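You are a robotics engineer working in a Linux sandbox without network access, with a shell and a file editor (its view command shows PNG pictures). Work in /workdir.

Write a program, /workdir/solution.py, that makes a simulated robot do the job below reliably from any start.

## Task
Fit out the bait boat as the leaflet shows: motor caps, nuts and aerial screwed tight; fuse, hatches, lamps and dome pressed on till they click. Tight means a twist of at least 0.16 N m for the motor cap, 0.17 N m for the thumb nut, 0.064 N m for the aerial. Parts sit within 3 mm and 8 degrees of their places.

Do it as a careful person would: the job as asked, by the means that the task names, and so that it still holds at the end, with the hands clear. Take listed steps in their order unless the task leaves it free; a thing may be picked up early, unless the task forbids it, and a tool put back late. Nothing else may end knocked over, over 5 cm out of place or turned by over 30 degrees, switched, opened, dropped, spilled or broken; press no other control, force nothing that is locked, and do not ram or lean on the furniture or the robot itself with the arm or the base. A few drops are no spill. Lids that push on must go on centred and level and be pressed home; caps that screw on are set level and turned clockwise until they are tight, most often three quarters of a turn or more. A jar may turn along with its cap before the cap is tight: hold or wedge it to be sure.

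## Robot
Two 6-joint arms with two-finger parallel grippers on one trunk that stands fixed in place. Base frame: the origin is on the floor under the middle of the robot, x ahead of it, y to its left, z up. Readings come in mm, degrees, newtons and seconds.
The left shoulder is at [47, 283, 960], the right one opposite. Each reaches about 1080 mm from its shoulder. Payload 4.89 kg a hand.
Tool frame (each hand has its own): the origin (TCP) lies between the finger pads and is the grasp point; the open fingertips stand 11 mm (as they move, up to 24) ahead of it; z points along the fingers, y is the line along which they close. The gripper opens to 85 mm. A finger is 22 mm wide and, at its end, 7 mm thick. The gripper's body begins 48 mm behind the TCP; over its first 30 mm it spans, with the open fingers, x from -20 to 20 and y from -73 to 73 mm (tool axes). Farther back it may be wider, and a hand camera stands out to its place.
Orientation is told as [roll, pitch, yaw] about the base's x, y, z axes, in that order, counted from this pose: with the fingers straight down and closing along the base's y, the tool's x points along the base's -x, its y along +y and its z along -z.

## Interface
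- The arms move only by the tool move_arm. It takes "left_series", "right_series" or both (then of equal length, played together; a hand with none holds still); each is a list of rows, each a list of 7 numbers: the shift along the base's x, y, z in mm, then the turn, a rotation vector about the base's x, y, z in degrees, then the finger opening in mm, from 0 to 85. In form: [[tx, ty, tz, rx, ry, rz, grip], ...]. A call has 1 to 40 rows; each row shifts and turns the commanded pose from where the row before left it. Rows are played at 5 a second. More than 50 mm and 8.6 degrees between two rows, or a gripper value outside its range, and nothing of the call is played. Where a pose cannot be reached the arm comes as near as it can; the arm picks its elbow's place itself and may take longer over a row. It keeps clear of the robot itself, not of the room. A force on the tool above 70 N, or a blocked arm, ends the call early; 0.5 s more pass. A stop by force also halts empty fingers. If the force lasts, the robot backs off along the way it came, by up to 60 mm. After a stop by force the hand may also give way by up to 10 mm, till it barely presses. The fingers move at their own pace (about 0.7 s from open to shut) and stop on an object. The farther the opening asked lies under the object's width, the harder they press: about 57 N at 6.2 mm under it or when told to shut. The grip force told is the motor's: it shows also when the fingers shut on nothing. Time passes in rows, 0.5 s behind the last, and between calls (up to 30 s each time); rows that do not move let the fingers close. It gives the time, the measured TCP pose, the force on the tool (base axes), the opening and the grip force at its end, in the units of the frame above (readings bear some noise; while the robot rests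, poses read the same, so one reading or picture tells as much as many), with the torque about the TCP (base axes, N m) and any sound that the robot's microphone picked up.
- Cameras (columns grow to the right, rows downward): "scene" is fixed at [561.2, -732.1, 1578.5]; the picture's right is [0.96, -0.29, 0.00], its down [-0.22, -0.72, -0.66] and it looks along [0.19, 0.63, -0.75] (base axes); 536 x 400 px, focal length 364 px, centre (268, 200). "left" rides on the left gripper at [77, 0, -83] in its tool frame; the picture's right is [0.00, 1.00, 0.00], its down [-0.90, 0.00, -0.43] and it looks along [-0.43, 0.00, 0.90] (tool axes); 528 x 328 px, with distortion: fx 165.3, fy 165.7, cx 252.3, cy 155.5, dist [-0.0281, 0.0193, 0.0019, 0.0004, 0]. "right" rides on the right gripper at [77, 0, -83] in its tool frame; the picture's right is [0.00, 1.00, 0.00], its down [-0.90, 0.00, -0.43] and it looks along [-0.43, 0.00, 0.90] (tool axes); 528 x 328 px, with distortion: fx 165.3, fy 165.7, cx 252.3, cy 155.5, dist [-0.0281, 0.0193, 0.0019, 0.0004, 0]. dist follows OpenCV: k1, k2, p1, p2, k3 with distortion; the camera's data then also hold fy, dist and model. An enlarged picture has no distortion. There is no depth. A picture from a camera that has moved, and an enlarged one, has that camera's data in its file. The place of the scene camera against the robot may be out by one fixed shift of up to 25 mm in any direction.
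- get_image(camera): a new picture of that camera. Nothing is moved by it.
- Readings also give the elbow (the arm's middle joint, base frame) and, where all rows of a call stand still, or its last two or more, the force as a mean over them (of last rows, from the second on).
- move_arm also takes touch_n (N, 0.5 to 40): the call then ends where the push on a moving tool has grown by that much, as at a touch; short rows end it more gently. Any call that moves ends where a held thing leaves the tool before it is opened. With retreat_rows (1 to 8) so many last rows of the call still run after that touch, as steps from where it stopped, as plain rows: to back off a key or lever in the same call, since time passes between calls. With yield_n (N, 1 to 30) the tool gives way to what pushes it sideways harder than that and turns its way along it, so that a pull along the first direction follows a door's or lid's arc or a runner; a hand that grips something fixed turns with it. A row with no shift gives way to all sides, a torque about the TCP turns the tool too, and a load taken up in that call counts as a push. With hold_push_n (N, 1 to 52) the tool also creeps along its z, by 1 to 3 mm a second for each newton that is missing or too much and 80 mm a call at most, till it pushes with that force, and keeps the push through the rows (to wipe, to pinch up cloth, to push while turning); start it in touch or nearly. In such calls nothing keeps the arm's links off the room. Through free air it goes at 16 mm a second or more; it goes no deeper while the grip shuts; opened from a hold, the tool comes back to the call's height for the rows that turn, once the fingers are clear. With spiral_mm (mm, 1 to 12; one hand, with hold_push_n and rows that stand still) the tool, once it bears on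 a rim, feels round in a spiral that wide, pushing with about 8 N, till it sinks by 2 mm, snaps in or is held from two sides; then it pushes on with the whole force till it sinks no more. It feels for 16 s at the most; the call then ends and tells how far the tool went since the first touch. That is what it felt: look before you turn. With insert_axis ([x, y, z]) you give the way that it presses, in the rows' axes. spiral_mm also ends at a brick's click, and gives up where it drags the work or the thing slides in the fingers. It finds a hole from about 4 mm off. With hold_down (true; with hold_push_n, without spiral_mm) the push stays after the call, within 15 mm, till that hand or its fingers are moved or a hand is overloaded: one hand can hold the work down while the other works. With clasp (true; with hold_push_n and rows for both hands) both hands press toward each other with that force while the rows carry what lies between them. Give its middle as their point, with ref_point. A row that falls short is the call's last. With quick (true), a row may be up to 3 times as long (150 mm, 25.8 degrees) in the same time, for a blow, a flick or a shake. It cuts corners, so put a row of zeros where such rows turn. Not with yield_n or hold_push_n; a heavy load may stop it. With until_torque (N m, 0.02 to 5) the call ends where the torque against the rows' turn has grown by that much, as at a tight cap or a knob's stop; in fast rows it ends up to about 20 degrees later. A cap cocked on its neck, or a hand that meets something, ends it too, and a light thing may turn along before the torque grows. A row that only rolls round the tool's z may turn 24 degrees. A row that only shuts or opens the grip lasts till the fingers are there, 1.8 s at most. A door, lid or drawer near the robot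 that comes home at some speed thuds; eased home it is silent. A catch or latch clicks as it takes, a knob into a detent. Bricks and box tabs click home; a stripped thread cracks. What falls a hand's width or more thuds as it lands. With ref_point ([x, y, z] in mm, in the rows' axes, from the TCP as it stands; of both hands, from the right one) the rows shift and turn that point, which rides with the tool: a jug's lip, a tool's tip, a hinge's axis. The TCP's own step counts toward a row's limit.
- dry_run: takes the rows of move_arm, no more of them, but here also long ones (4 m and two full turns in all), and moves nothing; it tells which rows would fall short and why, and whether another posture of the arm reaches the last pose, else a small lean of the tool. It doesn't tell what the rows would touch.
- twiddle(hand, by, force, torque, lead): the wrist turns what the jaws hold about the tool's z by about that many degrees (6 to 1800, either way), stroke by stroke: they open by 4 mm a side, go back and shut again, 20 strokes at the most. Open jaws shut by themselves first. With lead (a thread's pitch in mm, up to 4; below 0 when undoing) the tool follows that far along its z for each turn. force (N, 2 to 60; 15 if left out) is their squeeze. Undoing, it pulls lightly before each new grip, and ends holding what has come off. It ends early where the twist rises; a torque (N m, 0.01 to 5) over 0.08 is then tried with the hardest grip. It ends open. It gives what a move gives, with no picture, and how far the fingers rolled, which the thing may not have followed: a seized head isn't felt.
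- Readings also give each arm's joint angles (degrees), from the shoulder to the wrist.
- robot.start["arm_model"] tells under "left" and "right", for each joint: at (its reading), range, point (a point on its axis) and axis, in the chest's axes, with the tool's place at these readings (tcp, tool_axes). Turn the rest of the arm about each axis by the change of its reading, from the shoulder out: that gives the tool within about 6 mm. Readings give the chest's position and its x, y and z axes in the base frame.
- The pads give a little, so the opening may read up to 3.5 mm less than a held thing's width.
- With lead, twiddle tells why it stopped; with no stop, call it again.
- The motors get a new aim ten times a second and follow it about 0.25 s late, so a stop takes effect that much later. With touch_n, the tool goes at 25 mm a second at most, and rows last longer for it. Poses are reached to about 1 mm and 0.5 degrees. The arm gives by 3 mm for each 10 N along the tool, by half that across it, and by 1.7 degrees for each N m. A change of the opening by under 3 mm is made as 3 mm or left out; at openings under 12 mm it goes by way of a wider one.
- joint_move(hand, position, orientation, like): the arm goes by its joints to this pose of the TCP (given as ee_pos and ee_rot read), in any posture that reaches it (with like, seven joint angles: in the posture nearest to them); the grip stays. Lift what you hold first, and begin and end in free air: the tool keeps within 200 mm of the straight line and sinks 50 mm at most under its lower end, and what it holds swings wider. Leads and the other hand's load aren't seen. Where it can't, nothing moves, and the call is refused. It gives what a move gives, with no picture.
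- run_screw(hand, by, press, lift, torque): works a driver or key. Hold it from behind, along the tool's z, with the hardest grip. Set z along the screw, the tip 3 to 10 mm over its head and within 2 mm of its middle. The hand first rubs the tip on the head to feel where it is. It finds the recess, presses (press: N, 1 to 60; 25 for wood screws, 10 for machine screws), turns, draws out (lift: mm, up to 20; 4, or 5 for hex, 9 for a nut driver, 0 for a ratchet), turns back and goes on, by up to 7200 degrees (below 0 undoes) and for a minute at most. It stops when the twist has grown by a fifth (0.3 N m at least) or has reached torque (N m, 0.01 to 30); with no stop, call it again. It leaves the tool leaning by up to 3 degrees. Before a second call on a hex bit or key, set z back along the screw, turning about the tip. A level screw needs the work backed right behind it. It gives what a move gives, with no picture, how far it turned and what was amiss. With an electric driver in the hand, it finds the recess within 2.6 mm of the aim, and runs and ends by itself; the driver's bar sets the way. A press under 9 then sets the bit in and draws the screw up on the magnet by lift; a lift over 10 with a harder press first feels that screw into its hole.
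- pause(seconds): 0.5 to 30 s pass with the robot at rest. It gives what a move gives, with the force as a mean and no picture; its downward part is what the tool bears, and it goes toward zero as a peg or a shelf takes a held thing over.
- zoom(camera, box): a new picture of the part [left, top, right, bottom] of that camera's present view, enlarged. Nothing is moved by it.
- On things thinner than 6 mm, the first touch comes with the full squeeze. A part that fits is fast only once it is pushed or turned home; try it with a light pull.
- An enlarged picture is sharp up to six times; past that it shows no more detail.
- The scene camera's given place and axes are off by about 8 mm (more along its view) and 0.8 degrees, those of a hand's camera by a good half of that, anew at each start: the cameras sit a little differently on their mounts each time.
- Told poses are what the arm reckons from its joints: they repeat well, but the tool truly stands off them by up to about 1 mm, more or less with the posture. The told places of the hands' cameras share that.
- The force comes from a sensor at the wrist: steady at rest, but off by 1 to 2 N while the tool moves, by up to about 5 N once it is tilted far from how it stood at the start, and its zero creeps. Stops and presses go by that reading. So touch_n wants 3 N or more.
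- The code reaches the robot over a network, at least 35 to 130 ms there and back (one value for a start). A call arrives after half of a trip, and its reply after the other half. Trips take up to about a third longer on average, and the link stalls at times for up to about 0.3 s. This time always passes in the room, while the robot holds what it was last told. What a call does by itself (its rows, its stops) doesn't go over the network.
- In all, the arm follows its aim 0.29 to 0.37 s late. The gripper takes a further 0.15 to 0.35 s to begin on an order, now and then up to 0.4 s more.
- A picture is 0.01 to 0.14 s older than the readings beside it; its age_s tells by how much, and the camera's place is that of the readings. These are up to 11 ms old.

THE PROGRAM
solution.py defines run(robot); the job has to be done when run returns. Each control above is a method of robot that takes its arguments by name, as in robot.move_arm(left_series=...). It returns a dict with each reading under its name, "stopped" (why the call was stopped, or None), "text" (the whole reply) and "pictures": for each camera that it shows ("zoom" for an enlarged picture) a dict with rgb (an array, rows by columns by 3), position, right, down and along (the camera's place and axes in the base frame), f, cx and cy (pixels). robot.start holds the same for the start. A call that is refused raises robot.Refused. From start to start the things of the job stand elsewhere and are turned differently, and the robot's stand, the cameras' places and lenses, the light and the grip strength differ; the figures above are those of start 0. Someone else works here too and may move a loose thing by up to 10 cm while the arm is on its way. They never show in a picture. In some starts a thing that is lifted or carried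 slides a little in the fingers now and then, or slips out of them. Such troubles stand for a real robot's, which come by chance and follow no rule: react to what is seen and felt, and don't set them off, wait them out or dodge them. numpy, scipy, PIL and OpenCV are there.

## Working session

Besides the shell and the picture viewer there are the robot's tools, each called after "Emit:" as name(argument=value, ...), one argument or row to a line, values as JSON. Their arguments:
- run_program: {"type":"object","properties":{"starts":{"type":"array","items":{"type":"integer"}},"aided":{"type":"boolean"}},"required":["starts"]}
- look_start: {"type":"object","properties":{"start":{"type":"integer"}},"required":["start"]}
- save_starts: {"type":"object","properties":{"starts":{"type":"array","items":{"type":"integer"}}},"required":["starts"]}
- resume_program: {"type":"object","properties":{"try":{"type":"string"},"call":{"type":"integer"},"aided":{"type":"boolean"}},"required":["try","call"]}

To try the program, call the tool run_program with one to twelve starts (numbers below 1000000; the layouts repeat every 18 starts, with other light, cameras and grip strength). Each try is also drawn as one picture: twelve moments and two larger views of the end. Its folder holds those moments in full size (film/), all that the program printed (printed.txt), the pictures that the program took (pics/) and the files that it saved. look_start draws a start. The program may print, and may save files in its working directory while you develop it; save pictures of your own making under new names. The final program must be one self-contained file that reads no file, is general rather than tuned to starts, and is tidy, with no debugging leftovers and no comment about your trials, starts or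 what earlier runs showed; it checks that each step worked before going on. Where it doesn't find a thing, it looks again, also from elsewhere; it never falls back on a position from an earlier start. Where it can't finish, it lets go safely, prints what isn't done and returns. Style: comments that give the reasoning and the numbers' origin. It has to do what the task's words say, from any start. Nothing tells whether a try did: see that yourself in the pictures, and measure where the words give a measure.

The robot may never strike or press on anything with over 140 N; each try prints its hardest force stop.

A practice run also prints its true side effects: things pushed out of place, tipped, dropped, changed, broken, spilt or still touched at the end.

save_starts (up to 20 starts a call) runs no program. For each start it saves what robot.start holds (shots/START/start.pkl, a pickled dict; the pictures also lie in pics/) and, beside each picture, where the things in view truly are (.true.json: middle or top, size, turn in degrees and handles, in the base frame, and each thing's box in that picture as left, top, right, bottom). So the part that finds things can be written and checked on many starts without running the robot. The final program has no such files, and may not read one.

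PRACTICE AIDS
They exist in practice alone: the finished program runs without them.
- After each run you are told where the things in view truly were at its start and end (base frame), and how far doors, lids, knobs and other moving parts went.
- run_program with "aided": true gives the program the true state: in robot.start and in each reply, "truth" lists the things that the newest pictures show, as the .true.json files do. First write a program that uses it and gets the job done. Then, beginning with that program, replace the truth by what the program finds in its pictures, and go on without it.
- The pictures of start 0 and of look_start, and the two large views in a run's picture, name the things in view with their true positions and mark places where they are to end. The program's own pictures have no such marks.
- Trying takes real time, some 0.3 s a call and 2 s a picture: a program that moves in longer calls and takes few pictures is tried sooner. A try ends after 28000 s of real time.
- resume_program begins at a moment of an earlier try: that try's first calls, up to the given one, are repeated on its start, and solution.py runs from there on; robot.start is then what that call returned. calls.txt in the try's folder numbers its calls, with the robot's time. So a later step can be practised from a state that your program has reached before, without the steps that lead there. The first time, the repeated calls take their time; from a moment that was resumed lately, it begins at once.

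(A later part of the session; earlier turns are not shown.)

```bash
cd /workdir; cat solution.py; cat ex.py; cat kin.py
```

```text
import sys; sys.path.insert(0,'/workdir')
from ex import *
def twid(e,h,**kw):
    e.last=e.r.twiddle(hand=h,**kw); e.show(h,f'twiddle {kw}')
def A(e):
    h='left'; e.go('right',[480,-420,1100]); R=yawR(0)
    pick(e,h,[720.8,269.6,795.4-12+tip(28)],R,28,'motor')
    lower(e,h,hull(-110,-66,25-12+tip(28)),R,'motor',above=45); leave(e,h,40,'motor',hull(-110,-66,10))
    pick(e,h,[538.2,259.4,740.4+10+tip(46)],R,46,'cap')
    lower(e,h,hull(-110,-66,10+tip(46)),R,'cap',touch=6)
    for k in range(2): twid(e,h,by=720,force=20,torque=0.22,lead=3)
    leave(e,h,60,'cap',hull(-110,-66,10))
    pick(e,h,[649,253,792.4-12+tip(34)],yawR(-93),34,'bat')
    lower(e,h,hull(0,-73,22-12+tip(34)),yawR(-90),'bat',above=45); leave(e,h,46,'bat',hull(0,-73,10))
    pick(e,h,[904.1,287.4,740.4+7+tip(54)],yawR(-103.1),54,'hatch',high=900)
    lower(e,h,hull(0,-73,7+tip(54)),yawR(-90),'hatch',above=30,high=900)
    for n in (15,25,35,48): push(e,h,n)
    leave(e,h,66,'hatch',hull(0,-73,10))
def B(e):
    h='right'; e.go('left',[480,420,1100])
    # fuse: top points to heading 172; grip the body with the tool leaning towards the blades
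    u=np.array([np.cos(np.radians(172)),np.sin(np.radians(172)),0]); c=np.array([497.5,-342.1,744.9])
    R=yawR(-8,-45); g=c+u*9
    p=g-R[:,2]*(tip(29)-7)+np.array([0,0,6]); off=R.T@(c-p); log('off',off)
    pick(e,h,p,R,29,'fuse',opening=42)
    R2=yawR(90,45); C=hull(184,0,4)
    lower(e,h,C-R2@off,R2,'fuse',above=22)
    for n in (15,25,35): push(e,h,n,insert_axis=[0,0,-1])
    leave(e,h,38,'fuse',hull(184,0,10))
    pick(e,h,[728.5,-509.8,772.4-12+tip(34)],yawR(-38.3),34,'rx')
    lower(e,h,hull(152,0,20-12+tip(34)),yawR(90),'rx',above=25); leave(e,h,42,'rx',hull(152,0,10))
    pick(e,h,[718.8,-409.3,740.4+7+tip(56)],yawR(90.3),56,'bow')
    lower(e,h,hull(165,0,7+tip(56)),yawR(90),'bow',above=30)
    for n in (15,25,35,48): push(e,h,n)
    leave(e,h,68,'bow',hull(165,0,10))
    pick(e,h,[530.3,-231.2,796.4-14+tip(52)],yawR(90.4),52,'hopper')
    lower(e,h,hull(0,0,20-14+tip(52)),yawR(90),'hopper',above=45); leave(e,h,64,'hopper',hull(0,0,10))
def C(e):
    h='left'; e.go('right',[480,-420,1100])
    pick(e,h,[502.4,39.8,740.4+66-10+tip(18)],yawR(-88.6),18,'handle',high=980)
    lower(e,h,hull(0,0,12+66-10+tip(18)),yawR(-90),'handle',above=30,high=980); leave(e,h,40,'handle',hull(-102,0,10),high=990)
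    pick(e,h,[558.4,34.7,740.4+2+tip(25)],yawR(0),25,'nut',high=990)
    lower(e,h,hull(-102,0,20+2+tip(25)),yawR(0),'nut',above=20,touch=5,high=990)
    for k in range(3): twid(e,h,by=720,force=20,torque=0.22,lead=1.5)
    leave(e,h,40,'nut',hull(-102,0,20),high=990)
def D(e):
    h='right'; e.go('left',[480,420,1100])
    a=98.5; u=np.array([np.cos(np.radians(a)),np.sin(np.radians(a)),0]); c=np.array([565.3,-113.7,751.2])
    R=yawR(a,45); g=c+u*3
    p=g-R[:,2]*(tip(21)-8)+np.array([0,0,1.5]); off=R.T@(c-p); log('off',off)
    pick(e,h,p,R,21,'lamp',opening=34)
    R2=yawR(45,-45-2); C=hull(100,74,14.5)
    lower(e,h,C-R2@off,R2,'lamp',above=20)
    for n in (12,20,30): push(e,h,n,insert_axis=[0,0,-1])
    leave(e,h,34,'lamp',hull(100,74,10))
    pick(e,h,[542.1,-491.1,877.7-35+tip(8)],yawR(0),8,'aerial',high=960)
    lower(e,h,[560,-20+80,740.4+121.3-35+tip(8)],yawR(0),'aerial',above=20,touch=4,high=1000); leave(e,h,30,'aerial',[560,60,800],high=1000)
    e.go('right',[480,-420,1100]); h='left'
    pick(e,h,[560,60,740.4+121.3-35+tip(8)],yawR(0),8,'aerial2',high=1000)
    lower(e,h,hull(-168,74,121.3-35+tip(8)),yawR(0),'aerial2',above=20,touch=4,high=1000)
    for k in range(2): twid(e,h,by=720,force=20,torque=0.09,lead=1)
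    leave(e,h,30,'aerial2',hull(-168,74,30),high=1000)
    pick(e,h,[873.6,-13.6,740.4+3+tip(38)],yawR(-90,0),38,'dome',high=860) if 0 else None
def run(robot):
    e=Ex(robot); x=robot.start['left_ee_pos'][0]
    {543.6:A,613.8:B,637.9:C}.get(x,D)(e)
import numpy as np, json, time, pickle, os, sys
from PIL import Image
from kin import *
CAM_P=np.array([77,0,-83.]); c,s_=np.cos(np.radians(25.5)),np.sin(np.radians(25.5))
CAM_R=np.array([[0,1,0],[-c,0,-s_],[-s_,0,c]]).T
def log(*a):
    with open('log.txt','a') as f: print(*a,file=f)
class Ex:
    def __init__(s,robot):
        s.r=robot; s.last=robot.start; s.grip={h:min(85,robot.start[h+'_grip_width']) for h in('left','right')}
        for h in s.grip:
            if robot.start[h+'_grasp_force']>8: s.grip[h]=0
    def pose(s,h): return np.array(s.last[h+'_ee_pos']),rot_of(s.last[h+'_ee_rot'])
    def show(s,h,tag=''):
        L=s.last
        log(tag,h,L[h+'_ee_pos'],L[h+'_ee_rot'],'F',L[h+'_force'],'T',L[h+'_torque'],'w',L[h+'_grip_width'],L[h+'_grasp_force'],'|',L['stopped'],L['time'])
        for ln in L['text'].split('\n'):
            if not ln.startswith(('time','left_','right_','chest','left joints','right joints')): log('    >>',ln)
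    def go(s,h,p,R=None,grip=None,step=48,tag='',**kw):
        p0,Rr=s.pose(h)
        if R is None: R=Rr
        if np.shape(R)==(3,): R=rot_of(R)
        if grip is not None: s.grip[h]=grip
        d=np.array(p)-p0; w=np.degrees(Rot.from_matrix(R@Rr.T).as_rotvec())
        n=int(max(1,np.ceil(np.linalg.norm(d)/step),np.ceil(np.linalg.norm(w)/8.5)))
        rows=[[float(x) for x in [*(d/n),*(w/n),s.grip[h]]]]*n
        t=time.time()
        for k in range(0,n,40):
            s.last=s.r.move_arm(**{h+'_series':rows[k:k+40]},**kw)
        s.show(h,f'{tag} {np.round(p,1)}')
        return s.last
    def by(s,h,d,**kw): return s.go(h,s.pose(h)[0]+d,**kw)
    def zoom(s,cam,box,name):
        r=s.r.zoom(camera=cam,box=[int(b) for b in box])
        p=r['pictures']['zoom']
        Image.fromarray(p['rgb']).save(name+'.png')
        pickle.dump(dict(pic=p,hand=cam,pose=s.pose(cam) if cam!='scene' else None,truth=r.get('truth')),open(name+'.pkl','wb'))
        return p
    def shot(s,h,target,size,name):
        if h=='scene':
            P=s.r.start['pictures']['scene'] if not hasattr(s,'sc') else s.sc
            q=np.array([P['right'],P['down'],P['along']])@(np.array(target)-P['position'])
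            u=P['cx']+P['f']*q[0]/q[2]; v=P['cy']+P['f']*q[1]/q[2]; w=max(45,P['f']*size/q[2]/2); hh=w*400/536
            return s.zoom(h,[max(0,u-w),max(0,v-hh),min(536,u+w),min(400,v+hh)],name)
        p,R=s.pose(h)
        q=CAM_R.T@(R.T@(np.array(target)-p)-CAM_P)
        u=252+165*q[0]/q[2]; v=155+165*q[1]/q[2]; w=max(44,165*size/q[2]/2); hh=w*328/528
        return s.zoom(h,[max(0,u-w),max(0,v-hh),min(528,u+w),min(328,v+hh)],name)
    def view(s,h,target,dist,az,off,size,name,up=8):
        R=rv([0,0,az])@rv([0,25.5-off,0])@R0
        d=R@CAM_R@np.array([0,-np.sin(np.radians(up)),np.cos(np.radians(up))])
        p=np.array(target)-dist*d-R@CAM_P
        if ik(h,p,R) is None: print('unreachable',name); return
        s.go(h,p,R,tag=name)
        return s.shot(h,target,size,name)

def tip(w): return 11.4+np.sqrt(57**2-(w/2-5.6)**2)-43.4
def hull(X,Y,z=0): return np.array([714.4+Y,-25.7-X,832.4+z])
def yawR(a,t=0): return rv([0,0,a])@rv([0,t,0])@R0
def setgrip(e,h,w):
    e.grip[h]=w; e.last=e.r.move_arm(**{h+'_series':[[0,0,0,0,0,0,w]]}); e.show(h,'grip')
def inhand(e,h,name,size=110):
    p,R=e.pose(h); e.shot(h,p+R[:,2]*20,size,name)
def pick(e,h,p,R,w,name,opening=None,squeeze=0,high=940):
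    p=np.array(p,float)
    e.go(h,[p[0],p[1],high],R,grip=opening or min(85,w+16),tag='over '+name)
    e.go(h,p+[0,0,15],R); e.go(h,p,R,step=10)
    setgrip(e,h,squeeze)
    e.go(h,[p[0],p[1],high],R,tag='lift'); inhand(e,h,name+'_held')
def lower(e,h,p,R,name,above=25,beyond=6,touch=8,high=940):
    p=np.array(p,float)
    e.go(h,[p[0],p[1],max(high,p[2]+above)],R,tag='over seat'); e.go(h,p+[0,0,above],R); inhand(e,h,name+'_hover')
    e.go(h,p-[0,0,beyond],R,step=5,touch_n=touch,tag='touch')
def push(e,h,n,rows=10,**kw):
    e.last=e.r.move_arm(**{h+'_series':[[0,0,0,0,0,0,e.grip[h]]]*rows},hold_push_n=n,**kw); e.show(h,f'push {n} {kw}')
def leave(e,h,w,name,target,high=940):
    setgrip(e,h,w); p,R=e.pose(h); e.go(h,[p[0],p[1],max(high,p[2]+50)],R); e.shot(h,target,150,name+'_done')
import numpy as np
from scipy.spatial.transform import Rotation as Rot
R0=np.diag([-1.,1,-1])
Z=np.array([0,0,1.])
def rot_of(rpy): return Rot.from_euler('xyz',rpy,degrees=True).as_matrix()@R0
def rpy_of(R): return Rot.from_matrix(R@R0).as_euler('xyz',degrees=True)
def rv(v): return Rot.from_rotvec(np.radians(np.asarray(v,float))).as_matrix()
def ik(hand,p,R,spare=0):
    s=1 if hand=='left' else -1
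    a=R[:,2]; W=np.array(p)-242*a-np.array([60,420*s,960])
    r=np.hypot(W[0],W[1])
    if r<140: return None
    th=np.arctan2(W[1],W[0])+s*np.arcsin(133.3/r)
    u=np.array([np.cos(th),np.sin(th),0]); v=np.array([-u[1],u[0],0])
    e=np.cross(a,v); n=np.linalg.norm(e); e/=n
    P=W-99.7*e; x,z=P@u,P[2]; d=np.hypot(x,z)
    if d>817-spare: return None
    q4=np.arccos((d*d-425**2-392.2**2)/(2*425*392.2))
    q2=np.arctan2(x,z)-np.arctan2(392.2*np.sin(q4),425+392.2*np.cos(q4))
    q5=q2+q4+np.arctan2(e[2],e@u)
    q6=np.arccos(-s*a@v)
    q7=s*np.arctan2(-(R[:,0]@np.cross(e,a)),-R[:,0]@e)
    return np.degrees([-s*th,q2,0,q4,q5,q6,q7]),d
if __name__=='__main__':
    print(ik('left',[618.7,233,1070.7],rot_of([-.1,.1,-.2])),[5.3, 11.8, 0.0, 87.4, 99.2, 89.9, 5.1])
    print(ik('right',[515.3, -308.6, 1108.4],rot_of([0,0,0])),[-2.9, -5.6, 0.0, 100.3, 94.7, 90.0, -2.9])
    print(ik('left',[500.2, 0.3, 1099.8],rot_of([.2,25,.1])),[26.5, 26.4, 0.0, 61.1, 64.8, 79.3, 24.4])
    print(ik('left',[683.8, 0.9, 1057.4],rot_of([-0.5, 24.8, -0.2])))
    print(ik('left',[737.5, 7.5, 949.1],rot_of([-0.3, 24.6, -0.1])))
```

```bash
cd /workdir; cat src/a_geom.py src/b_fit.py dev.py mont.py
```

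```text
import itertools

import cv2
import numpy as np
from scipy.spatial import ConvexHull
from scipy.spatial.transform import Rotation

# ----------------------------------------------------------------------------------------------
# Poses and arm geometry.  A pose is a 4 x 4 matrix; lengths are mm, angles degrees.
# ----------------------------------------------------------------------------------------------
UP = np.array([0.0, 0.0, 1.0])
SIDE = {"left": 1, "right": -1}


def pose(at=(0, 0, 0), turn=(0, 0, 0)):
    """The pose with this origin and this rotation vector."""
    T = np.eye(4)
    T[:3, :3] = cv2.Rodrigues(np.radians(np.asarray(turn, float)))[0]
    T[:3, 3] = at
    return T


def rx(a):
    return pose(turn=(a, 0, 0))


def ry(a):
    return pose(turn=(0, a, 0))


def rz(a):
    return pose(turn=(0, 0, a))


def inv(T):
    out = np.eye(4)
    out[:3, :3] = T[:3, :3].T
    out[:3, 3] = -T[:3, :3].T @ T[:3, 3]
    return out


def apply(T, points):
    return np.asarray(points, float) @ T[:3, :3].T + T[:3, 3]


def shifted(T, by):
    return pose(by) @ T


def unit(v):
    return np.asarray(v, float) / np.linalg.norm(v)


def turn_between(A, B):
    """The rotation vector, in base axes, that takes A's axes to B's."""
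    return np.degrees(Rotation.from_matrix(B[:3, :3] @ A[:3, :3].T).as_rotvec())


def lean(axis):
    """How far a unit vector is off the vertical."""
    return np.degrees(np.arccos(np.clip(axis[2], -1, 1)))


def heading(v):
    return np.degrees(np.arctan2(v[1], v[0]))


FINGERS_DOWN = ry(180)  # the tool's axes at roll = pitch = yaw = 0


# ----------------------------------------------------------------------------------------------
# Shapes.  Every thing is a list of convex solids, whose outlines can be laid over a picture.
# ----------------------------------------------------------------------------------------------
class Solid:
    def __init__(self, points, colour=None, outline=True, hollow=False):
        self.points = np.asarray(points, float)
        self.colour = colour
        self.outline = outline
        self.hollow = hollow
        self.flat = np.linalg.svd(self.points - self.points.mean(0))[1][2] < 1e-6
        if not self.flat:
            self.planes = np.unique(ConvexHull(self.points).equations.round(5), axis=0)

    def hides(self, eye, points):
        """Which points are hidden from the eye by this solid, shrunk by 0.4 mm to spare its skin."""
        if self.flat or self.hollow:
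            return np.zeros(len(points), bool)
        depth = points @ self.planes[:, :3].T + self.planes[:, 3] + 0.4
        rate = (eye - points) @ self.planes[:, :3].T
        t = -depth / np.where(np.abs(rate) < 1e-9, 1e-9, rate)
        enter = np.where(rate < 0, t, 0).max(1)
        leave = np.where(rate >= 0, t, 1).min(1)
        return np.maximum(enter, 0) < np.minimum(leave, 1)


def lathe(profile, colour=None, at=(0, 0), sides=36, **more):
    """A body turned about z from (radius, z) pairs; a single pair gives a flat disc."""
    a = np.arange(sides) * 2 * np.pi / sides
    rings = [np.c_[at[0] + r * np.cos(a), at[1] + r * np.sin(a), np.full(sides, z)]
             for r, z in profile]
    return Solid(np.vstack(rings), colour, **more)


def block(length, width, low, high, colour=None, at=(0, 0), rounding=0.0, **more):
    """A box with its edges rounded; with low == high, a flat rectangle."""
    ball = [unit(d) for d in itertools.product((0, 1), repeat=3) if any(d)] if rounding else [np.zeros(3)]
    half = np.array([length, width, high - low]) / 2 - rounding
    points = [np.array(s) * (half + rounding * d)
              for s in itertools.product((-1, 1), repeat=3) for d in ball]
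    return Solid(np.unique(points, axis=0) + [at[0], at[1], (low + high) / 2], colour, **more)


class View:
    """One picture with the pose of its camera (x right, y down, z along)."""

    def __init__(self, picture, correction=np.eye(4)):
        self.rgb = picture["rgb"].astype(np.float32)
        self.told = pose(picture["position"])
        axes = np.array([picture["right"], picture["down"], picture["along"]]).T
        self.told[:3, :3] = Rotation.from_matrix(axes).as_matrix()
        self.camera = self.told @ correction
        self.f = picture["f"]
        self.centre = np.array([picture["cx"], picture["cy"]]) - 0.5  # pixel i spans i .. i + 1
        self.size = np.array(self.rgb.shape[1::-1])

    def pixels(self, in_camera):
        return self.centre + self.f * in_camera[..., :2] / np.maximum(in_camera[..., 2:], 1.0)

    def project(self, points):
        return self.pixels(apply(inv(self.camera), points))

    def inside(self, pixels, margin=0):
        return ((pixels >= margin) & (pixels <= self.size - 1 - margin)).all(-1)

    def on_level(self, pixels, z):
        """Where the rays through these pixels meet the level z."""
        pixels = np.asarray(pixels, float)
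        rays = np.concatenate([(pixels - self.centre) / self.f, np.ones_like(pixels[..., :1])], -1)
        rays = rays @ self.camera[:3, :3].T
        return self.camera[:3, 3] + rays * (z - self.camera[2, 3]) / np.minimum(rays[..., 2:], -1e-3)


def outline(view, solids, in_camera, screens=(), spacing=4.0):
    """Points on the visible outlines of the solids, with their outward normals in the picture.

    in_camera is the pose of the solids in the camera's frame; screens are (solids, pose in the
    camera's frame) of other things that may stand in the way.
    """
    points, normals, owners = [np.zeros((0, 3))], [np.zeros((0, 2))], [np.zeros(0, int)]
    for i, solid in enumerate(solids):
        seen = apply(in_camera, solid.points)
        if not solid.outline or seen[:, 2].min() < 5:
            continue
        uv = view.pixels(seen)
        ring = cv2.convexHull(uv.astype(np.float32), returnPoints=False)[:, 0]
        step = uv[np.roll(ring, -1)] - uv[ring]
        length = np.maximum(np.linalg.norm(step, axis=1), 1e-9)
        ends = np.cumsum(length)
        along = np.arange(spacing / 2, ends[-1], max(spacing, ends[-1] / 400))
        k = np.searchsorted(ends, along)
        share = (1 - (ends[k] - along) / length[k])[:, None]
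        points.append(solid.points[ring[k]] * (1 - share) + solid.points[np.roll(ring, -1)[k]] * share)
        normals.append(step[k][:, ::-1] * [1, -1] / length[k][:, None])
        owners.append(np.full(len(k), i))
    points, normals, owners = map(np.concatenate, (points, normals, owners))
    keep = view.inside(view.pixels(apply(in_camera, points)), 3)
    for group, where in [(solids, in_camera), *screens]:
        eye = inv(where)[:3, 3]
        local = apply(inv(where) @ in_camera, points)
        for solid in group:
            keep[keep] = ~solid.hides(eye, local[keep])
    return points[keep], normals[keep], owners[keep]


def edge_profiles(view, pixels, normals, reach):
    """The contrast across the outline at each point, every half pixel out to +-reach pixels.

    Changes of hue count double, since shadows change only the brightness; the contrast is taken
    relative to the local brightness, so that edges in the shade count as well.
    """
    offsets = np.arange(-2 * reach - 2, 2 * reach + 3) / 2
    tangents = normals[:, ::-1] * [1, -1]
    strip = 0
    for aside in (-1.3, 0, 1.3):
        at = (pixels + aside * tangents)[:, None] + offsets[None, :, None] * normals[:, None]
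        strip = strip + cv2.remap(view.rgb, at.astype(np.float32), None, cv2.INTER_LINEAR,
                                  borderMode=cv2.BORDER_REPLICATE) / 3
    change = strip[:, 4:] - strip[:, :-4]
    grey = change.mean(2, keepdims=True)
    contrast = np.sqrt(grey[..., 0] ** 2 + 4 * ((change - grey) ** 2).sum(2))
    return offsets[2:-2], contrast / np.sqrt(strip.mean((1, 2)) + 15)[:, None] / 10


def nearest_edges(view, pixels, normals, reach):
    """For each point: how far out along its normal the best edge lies, and how clear it is."""
    offsets, contrast = edge_profiles(view, pixels, normals, reach)
    middle = contrast[:, 1:-1]
    peaks = (middle >= contrast[:, :-2]) & (middle > contrast[:, 2:])
    worth = peaks * np.sqrt(middle) * np.exp(-0.5 * (offsets[1:-1] / (0.7 * reach)) ** 2)
    k, rows = worth.argmax(1) + 1, np.arange(len(pixels))
    a, b, c = contrast[rows, k - 1], contrast[rows, k], contrast[rows, k + 1]
    fine = np.clip(0.5 * (a - c) / np.minimum(a - 2 * b + c, -1e-6), -0.5, 0.5)
    return offsets[k] + fine / 2, np.clip((b - 0.04) / 0.12, 0, 1) * peaks.any(1)


def fit(scene, start, spread, reaches=(8, 5, 3, 2, 2)):
    """Adjust numbers till model outlines lie on the pictures' edges (robust Gauss-Newton).

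    scene(x) gives a list of (view, solids, pose in the camera's frame, screens); spread is how
    far each number may be off its start.  Returns the numbers, their uncertainty, and the share
    of the outline that lies within a pixel and a half of a clear edge.
    """
    start, spread = np.array(start, float), np.array(spread, float)
    x, sigma, share = start.copy(), spread.copy(), 0.0
    for reach in reaches:
        nudged = [scene(x + 0.01 * e) for e in np.eye(len(x))]
        slopes, gaps, clear = [], [], []
        for i, (view, solids, in_camera, screens) in enumerate(scene(x)):
            points, normals, _ = outline(view, solids, in_camera, screens)
            if len(points) == 0:
                continue
            pixels = view.pixels(apply(in_camera, points))
            gap, weight = nearest_edges(view, pixels, normals, reach)
            moved = [view.pixels(apply(other[i][2], points)) - pixels for other in nudged]
            slopes.append(np.array([(m * normals).sum(1) / 0.01 for m in moved]).T)
            gaps.append(gap)
            clear.append(weight)
        if not slopes:
            break
        slopes, gaps, clear = map(np.concatenate, (slopes, gaps, clear))
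        step = np.zeros(len(x))
        for width in np.geomspace(1.2 * reach, max(0.3 * reach, 0.8), 6):
            # Neighbouring points share their errors, so each counts as good to 2 pixels only.
            weight = clear / (1 + ((gaps - slopes @ step) / width) ** 2) ** 2 / 2.0 ** 2
            normal = (slopes.T * weight) @ slopes + np.diag(spread ** -2)
            step = np.linalg.solve(normal, (slopes.T * weight) @ gaps - (x - start) / spread ** 2)
        x = x + step
        sigma = np.sqrt(np.diag(np.linalg.inv(normal)))
        share = float(np.mean(clear * (np.abs(gaps - slopes @ step) < 1.5)))
    return x, sigma, share
import pickle,glob,sys,os
from PIL import Image
for _f in sorted(glob.glob('/workdir/src/*.py')): exec(compile(open(_f).read(),_f,'exec'))
np.set_printoptions(precision=2,suppress=True,linewidth=170)
def load(f,corr=np.eye(4)):
    d=pickle.load(open(f,'rb')); v=View(d['pic'],corr); v.name=f; v.hand=d['hand'] if 'hand' in d else 'left'; v.rec=d
    return v
def draw(items,scale=2,img=None,col=(255,0,255)):
    view=items[0][0]
    im=cv2.resize(view.rgb.astype(np.uint8),None,fx=scale,fy=scale,interpolation=cv2.INTER_CUBIC) if img is None else img
    for view,solids,T,screens in items:
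        P,N,o=outline(view,solids,T,screens,spacing=5/scale*1.5)
        for u in (view.pixels(apply(T,P))+.5)*scale-.5:
            x,y=int(round(u[0])),int(round(u[1])); im[y:y+1+(scale>1),x:x+1+(scale>1)]=col
    return im
def sheet(ims,out,cols=2):
    h=max(i.shape[0] for i in ims);w=max(i.shape[1] for i in ims)
    M=np.zeros((h*((len(ims)+cols-1)//cols),w*cols,3),np.uint8)
    for k,i in enumerate(ims): M[k//cols*h:k//cols*h+i.shape[0],k%cols*w:k%cols*w+i.shape[1]]=i
    Image.fromarray(M).save(out)

def outline_idx(view,solids,T,screens=(),spacing=4.):
    P,N,o=outline(view,solids,T,screens,spacing)
    # express each point as a blend of two vertices of its solid
    idx=[]
    for i in np.unique(o):
        s=solids[i]; uv=view.pixels(apply(T,s.points)); ring=cv2.convexHull(uv.astype(np.float32),returnPoints=False)[:,0]
        A=s.points[ring];B=s.points[np.roll(ring,-1)];D=B-A
        q=P[o==i][:,None]-A; t=np.clip((q*D).sum(2)/np.maximum((D*D).sum(1),1e-12),0,1)
        k=np.linalg.norm(q-t[...,None]*D,axis=2).argmin(1)
        idx.append((i,ring[k],np.roll(ring,-1)[k],t[np.arange(len(k)),k][:,None]))
    return P,N,o,idx
def fit_shape(make,d0,scene,x0,spread,reaches=(6,4,3,2,2),dspread=3.):
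    """make(d)->dict of solids lists; scene(x,models)->items with (view,key,T,screens)"""
    keys=list(d0); d=np.array([d0[k] for k in keys],float); dd0=d.copy(); x=np.array(x0,float); x0=x.copy(); spread=np.array(spread,float)
    for reach in reaches:
        M=make(dict(zip(keys,d))); Ms=[make(dict(zip(keys,d+0.01*e))) for e in np.eye(len(d))]
        base=scene(x,M); nud=[scene(x+.01*e,M) for e in np.eye(len(x))]
        J=[];G=[];W=[]
        for i,(v,key,T,scr) in enumerate(base):
            P,N,o,idx=outline_idx(v,M[key],T,scr)
            if len(P)==0: continue
            px=v.pixels(apply(T,P)); g,w=nearest_edges(v,px,N,reach)
            cols=[]
            for m in Ms:
                Q=np.vstack([m[key][j].points[a]*(1-t)+m[key][j].points[b]*t for j,a,b,t in idx])
                cols.append(((v.pixels(apply(T,Q))-px)*N).sum(1)/.01)
            for n in nud: cols.append(((v.pixels(apply(n[i][2],P))-px)*N).sum(1)/.01)
            J.append(np.array(cols).T);G.append(g);W.append(w)
        J,G,W=map(np.concatenate,(J,G,W)); sp=np.r_[np.full(len(d),dspread),spread]; st=np.zeros(len(sp))
        for width in np.geomspace(1.2*reach,max(.3*reach,.8),6):
            w=W/(1+((G-J@st)/width)**2)**2/4
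            A=(J.T*w)@J+np.diag(sp**-2.); st=np.linalg.solve(A,(J.T*w)@G-(np.r_[d-dd0,x-x0])/sp**2)
        d+=st[:len(d)];x+=st[len(d):]; sg=np.sqrt(np.diag(np.linalg.inv(A)))
    print('share',np.mean(W*(np.abs(G-J@st)<1.5)),'med',np.median(np.abs(G-J@st)))
    print(', '.join(f'{k}={a:.2f}({s:.2f})' for k,a,s in zip(keys,d,sg)))
    return dict(zip(keys,d)),x
import sys
from PIL import Image
def mont(files,out,cols=3,scale=1):
    ims=[Image.open(f).convert('RGB') for f in files]
    ims=[i.resize((int(i.width*scale),int(i.height*scale)),Image.LANCZOS) for i in ims]
    w=max(i.width for i in ims);h=max(i.height for i in ims)
    rows=(len(ims)+cols-1)//cols
    M=Image.new('RGB',(w*cols,h*rows))
    for k,i in enumerate(ims): M.paste(i,((k%cols)*w,(k//cols)*h))
    M.save(out)
if __name__=='__main__':
    mont(sys.argv[4:],sys.argv[1],int(sys.argv[2]),float(sys.argv[3]))
```

```bash
cd /workdir; ls runs/008_start1 runs/008_start19 runs/008_start37 runs/008_start55; python3 mont.py v/m1.png 3 0.8 runs/008_start1/{motor_held,motor_hover,motor_done,bat_hover,bat_done,hatch_held,hatch_hover,hatch_done}.png runs/008_start19/hopper_done.png runs/008_start37/{handle_held,handle_hover,handle_done,nut_held,nut_hover,nut_done}.png
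```

```text
runs/008_start1:
bat_done.pkl
bat_done.png
bat_held.pkl
bat_held.png
bat_hover.pkl
bat_hover.png
calls.txt
cap_done.pkl
cap_done.png
cap_held.pkl
cap_held.png
cap_hover.pkl
cap_hover.png
film
film.png
hatch_done.pkl
hatch_done.png
hatch_held.pkl
hatch_held.png
hatch_hover.pkl
hatch_hover.png
log.txt
motor_done.pkl
motor_done.png
motor_held.pkl
motor_held.png
motor_hover.pkl
motor_hover.png
pics
printed.txt
solution.py

runs/008_start19:
bow_done.pkl
bow_done.png
bow_held.pkl
bow_held.png
bow_hover.pkl
bow_hover.png
calls.txt
film
film.png
fuse_done.pkl
fuse_done.png
fuse_held.pkl
fuse_held.png
fuse_hover.pkl
fuse_hover.png
hopper_done.pkl
hopper_done.png
hopper_held.pkl
hopper_held.png
hopper_hover.pkl
hopper_hover.png
log.txt
pics
printed.txt
rx_done.pkl
rx_done.png
rx_held.pkl
rx_held.png
rx_hover.pkl
rx_hover.png
solution.py

runs/008_start37:
calls.txt
film
film.png
handle_done.pkl
handle_done.png
handle_held.pkl
handle_held.png
handle_hover.pkl
handle_hover.png
log.txt
nut_done.pkl
nut_done.png
nut_held.pkl
nut_held.png
nut_hover.pkl
nut_hover.png
pics
printed.txt
solution.py

runs/008_start55:
aerial2_done.pkl
aerial2_done.png
aerial2_held.pkl
aerial2_held.png
aerial2_hover.pkl
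aerial2_hover.png
aerial_done.pkl
aerial_done.png
aerial_held.pkl
aerial_held.png
aerial_hover.pkl
aerial_hover.png
calls.txt
film
film.png
lamp_done.pkl
lamp_done.png
lamp_held.pkl
lamp_held.png
lamp_hover.pkl
lamp_hover.png
log.txt
pics
printed.txt
solution.py
```

View /workdir/v/m1.png

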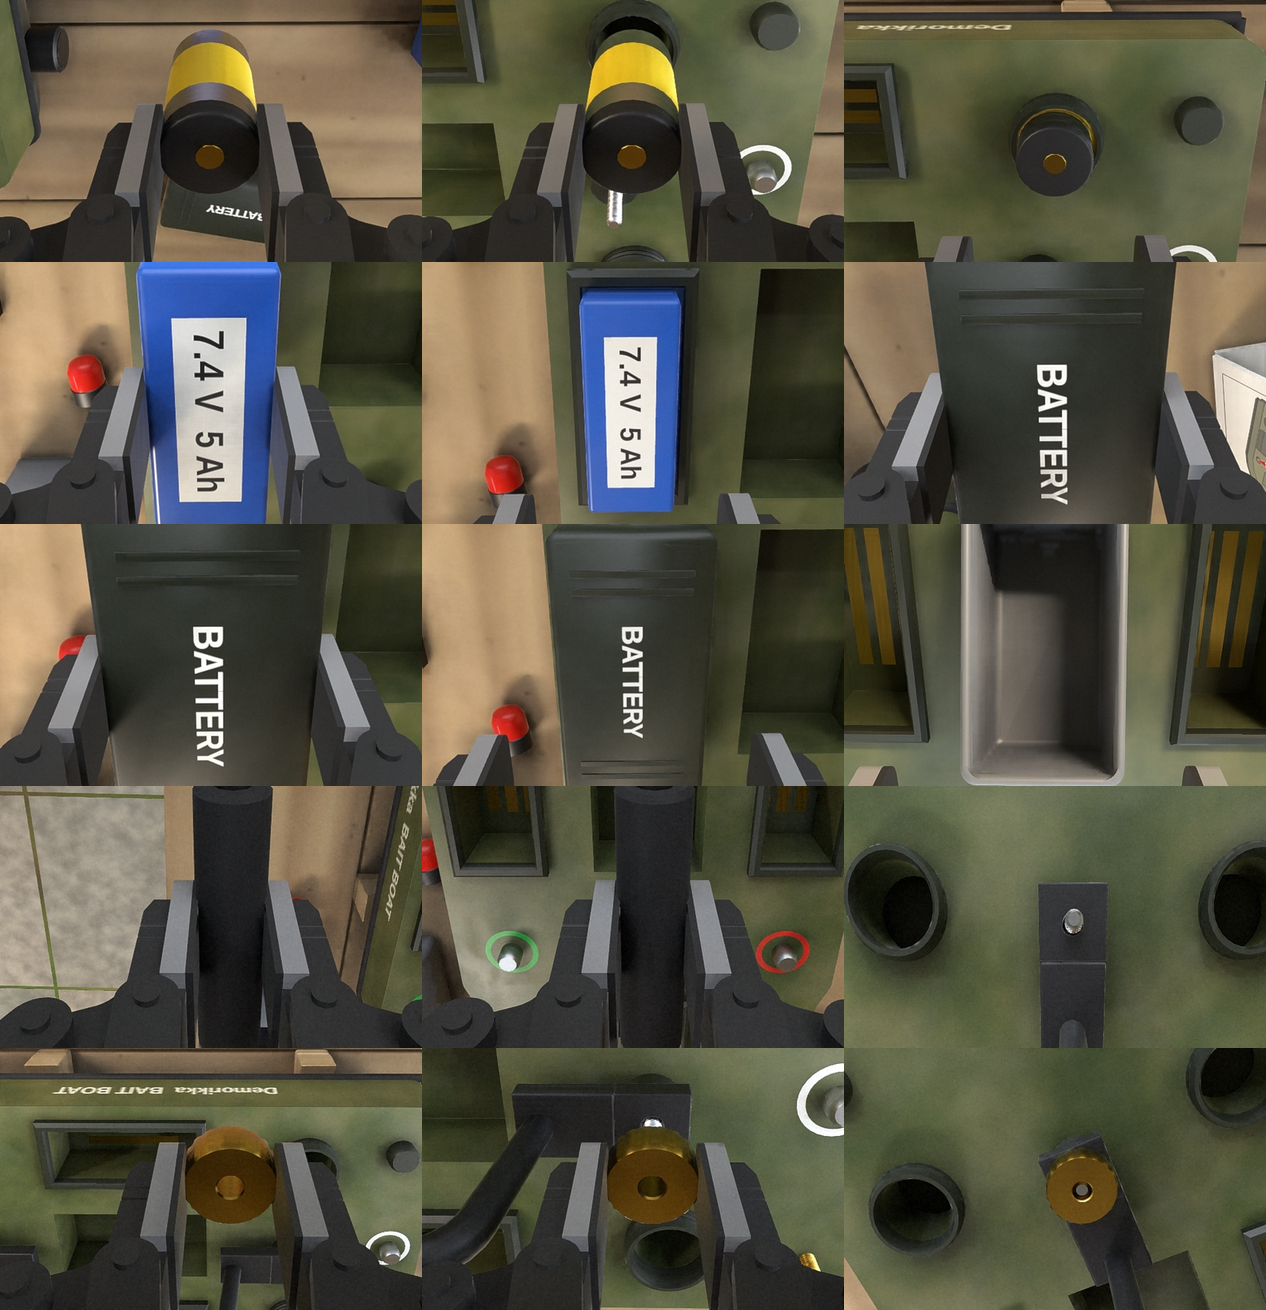

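View /workdir/start0/pics/000_scene.png

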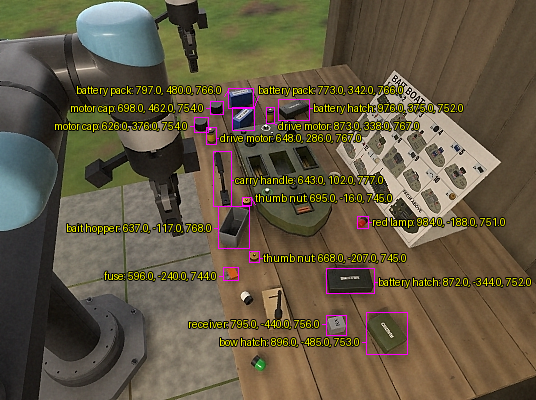

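```bash
cd /workdir; python3 mont.py v/m1.png 3 0.8 runs/008_start19/{fuse_hover,fuse_done,rx_held,rx_hover,rx_done,bow_hover,bow_done,hopper_held,hopper_hover}.png runs/008_start55/{aerial_held,aerial2_hover,aerial2_done}.png; ls runs/007_start1 runs/007_start10 | head -80; ls shots/0 shots/0/pics; cat shots/0/pics/*scene*.true.json | head -c 1500
```

```text
runs/007_start1:
calls.txt
film
film.png
left_c0.pkl
left_c0.png
left_c1.pkl
left_c1.png
left_c2.pkl
left_c2.png
left_c3.pkl
left_c3.png
left_f0.pkl
left_f0.png
left_f1.pkl
left_f1.png
left_f2.pkl
left_f2.png
left_s0.pkl
left_s0.png
left_s1.pkl
left_s1.png
pics
printed.txt
right_c1.pkl
right_c1.png
right_c2.pkl
right_c2.png
right_f0.pkl
right_f0.png
right_f1.pkl
right_f1.png
right_f2.pkl
right_f2.png
right_s0.pkl
right_s0.png
right_s1.pkl
right_s1.png
solution.py

runs/007_start10:
calls.txt
film
film.png
left_c0.pkl
left_c0.png
left_c1.pkl
left_c1.png
left_c2.pkl
left_c2.png
left_c3.pkl
left_c3.png
left_f0.pkl
left_f0.png
left_f1.pkl
left_f1.png
left_f2.pkl
left_f2.png
left_s0.pkl
left_s0.png
left_s1.pkl
left_s1.png
pics
printed.txt
right_c1.pkl
right_c1.png
right_c2.pkl
right_c2.png
right_f0.pkl
right_f0.png
right_f1.pkl
right_f1.png
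right_f2.pkl
right_f2.png
right_s0.pkl
right_s0.png
right_s1.pkl
right_s1.png
solution.py
shots/0:
pics
start.pkl

shots/0/pics:
000_left.json
000_left.png
000_left.true.json
000_right.json
000_right.png
000_right.true.json
000_scene.json
000_scene.png
000_scene.true.json
{"time_s": 0.0, "things": [{"name": "drive motor", "centre": [648.0, 286.0, 767.0], "size": [28.0, 28.0, 55.0], "yaw": -141.0, "tilt": 0, "foot_top_z": [740.0, 795.0], "box": [206, 127, 216, 144]}, {"name": "battery pack", "centre": [773.0, 342.0, 766.0], "size": [85.0, 34.0, 52.0], "yaw": 41.0, "tilt": 0, "foot_top_z": [740.0, 792.0], "box": [232, 107, 254, 130]}, {"name": "drive motor", "centre": [873.0, 338.0, 767.0], "size": [28.0, 28.0, 55.0], "yaw": 73.0, "tilt": 0, "foot_top_z": [740.0, 795.0], "box": [266, 107, 274, 123]}, {"name": "battery pack", "centre": [797.0, 480.0, 766.0], "size": [85.0, 34.0, 52.0], "yaw": -175.0, "tilt": 0, "foot_top_z": [740.0, 792.0], "box": [228, 88, 253, 108]}, {"name": "receiver", "centre": [795.0, -440.0, 756.0], "size": [26.0, 34.0, 32.0], "yaw": 87.0, "tilt": 0, "foot_top_z": [740.0, 772.0], "box": [326, 315, 346, 335]}, {"name": "bait hopper", "centre": [637.0, -117.0, 768.0], "size": [96.0, 52.0, 56.0], "yaw": 55.0, "tilt": 0, "foot_top_z": [740.0, 796.0], "box": [218, 206, 249, 248]}, {"name": "carry handle", "centre": [643.0, 102.0, 777.0], "size": [228.0, 24.0, 75.0], "yaw": -94.0, "tilt": 0, "foot_top_z": [740.0, 815.0], "box": [213, 151, 231, 206]}, {"name": "motor cap", "centre": [698.0, 462.0, 754.0], "size": [46.0, 46.0, 29.0], "yaw": 157.0, "tilt": 0, "foot_top_z": [740.0, 769.0], "box": [210, 101, 223, 114]}, {"name": "battery hatch", "centre": [976.0, 375.0, 752.0], "size": [106.0, 54.0, 25.0], "yaw": -163.0, "tilt": 0, "
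```

View /workdir/v/m1.png

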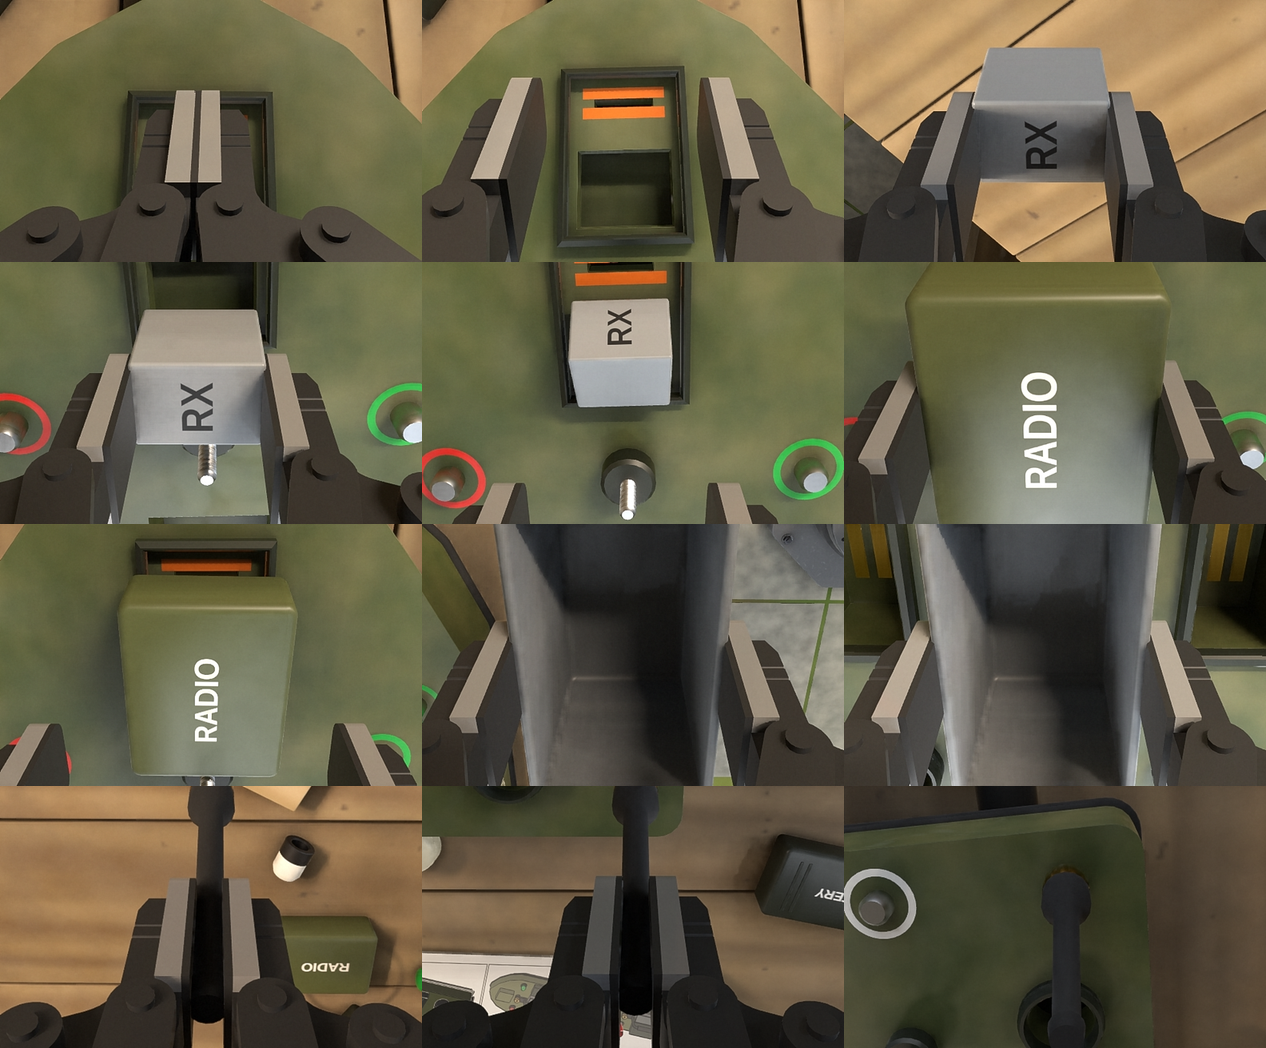

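```bash
cd /workdir; python3 mont.py v/m1.png 4 0.9 runs/007_start{1,3,10,18}/{left_s0,left_s1,right_s0,right_s1}.png; cat runs/007_start1/solution.py
```

```text
import sys; sys.path.insert(0,'/workdir')
from ex import *
def run(robot):
    t0=time.time(); print('wall start',t0)
    e=Ex(robot)
    park={'left':[480,420,1100],'right':[480,-420,1100]}
    e.go('right',park['right'])
    for h,s in (('left',1),('right',-1)):
        B=[770,10,835]
        e.go(h,[690,s*330,1120],[0,10,0])
        e.zoom(h,[100,0,400,186],h+'_s0')
        e.zoom(h,[170,170,258,225],h+'_f0'); e.zoom(h,[296,170,384,225],h+'_f1')
        e.zoom(h,[150,140,370,277],h+'_f2')
        e.go(h,[780,s*330,1100],[0,-15,0])
        e.zoom(h,[100,0,400,186],h+'_s1')
        for k,(az,off,d) in enumerate([(-s*80,25,360),(-s*140,10,330),(0,35,380),(s*60,30,360),(0,12,330)]):
            e.view(h,B,d,az,off,560,f'{h}_c{k}',up=14)
        if h=='left':
            for k in range(3):
                e.last=robot.pause(seconds=0.5); e.show(h,'pause')
            for d in ([0,0,0],[0.5,0,0],[0.5,0,0],[0,1,0],[0,0,-2],[0,0,0],[0,0,-20],[0,0,0]):
                e.last=robot.move_arm(left_series=[[*d,0,0,0,85]]); e.show(h,str(d))
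            for d in ([0,0,.3],[0,.3,0],[1,0,0]):
                e.last=robot.move_arm(left_series=[[0,0,0,*d,85]]); e.show(h,str(d))
        e.go(h,park[h],[0,0,0],step=100,quick=True)
    print('wall end',time.time(),time.time()-t0)
```

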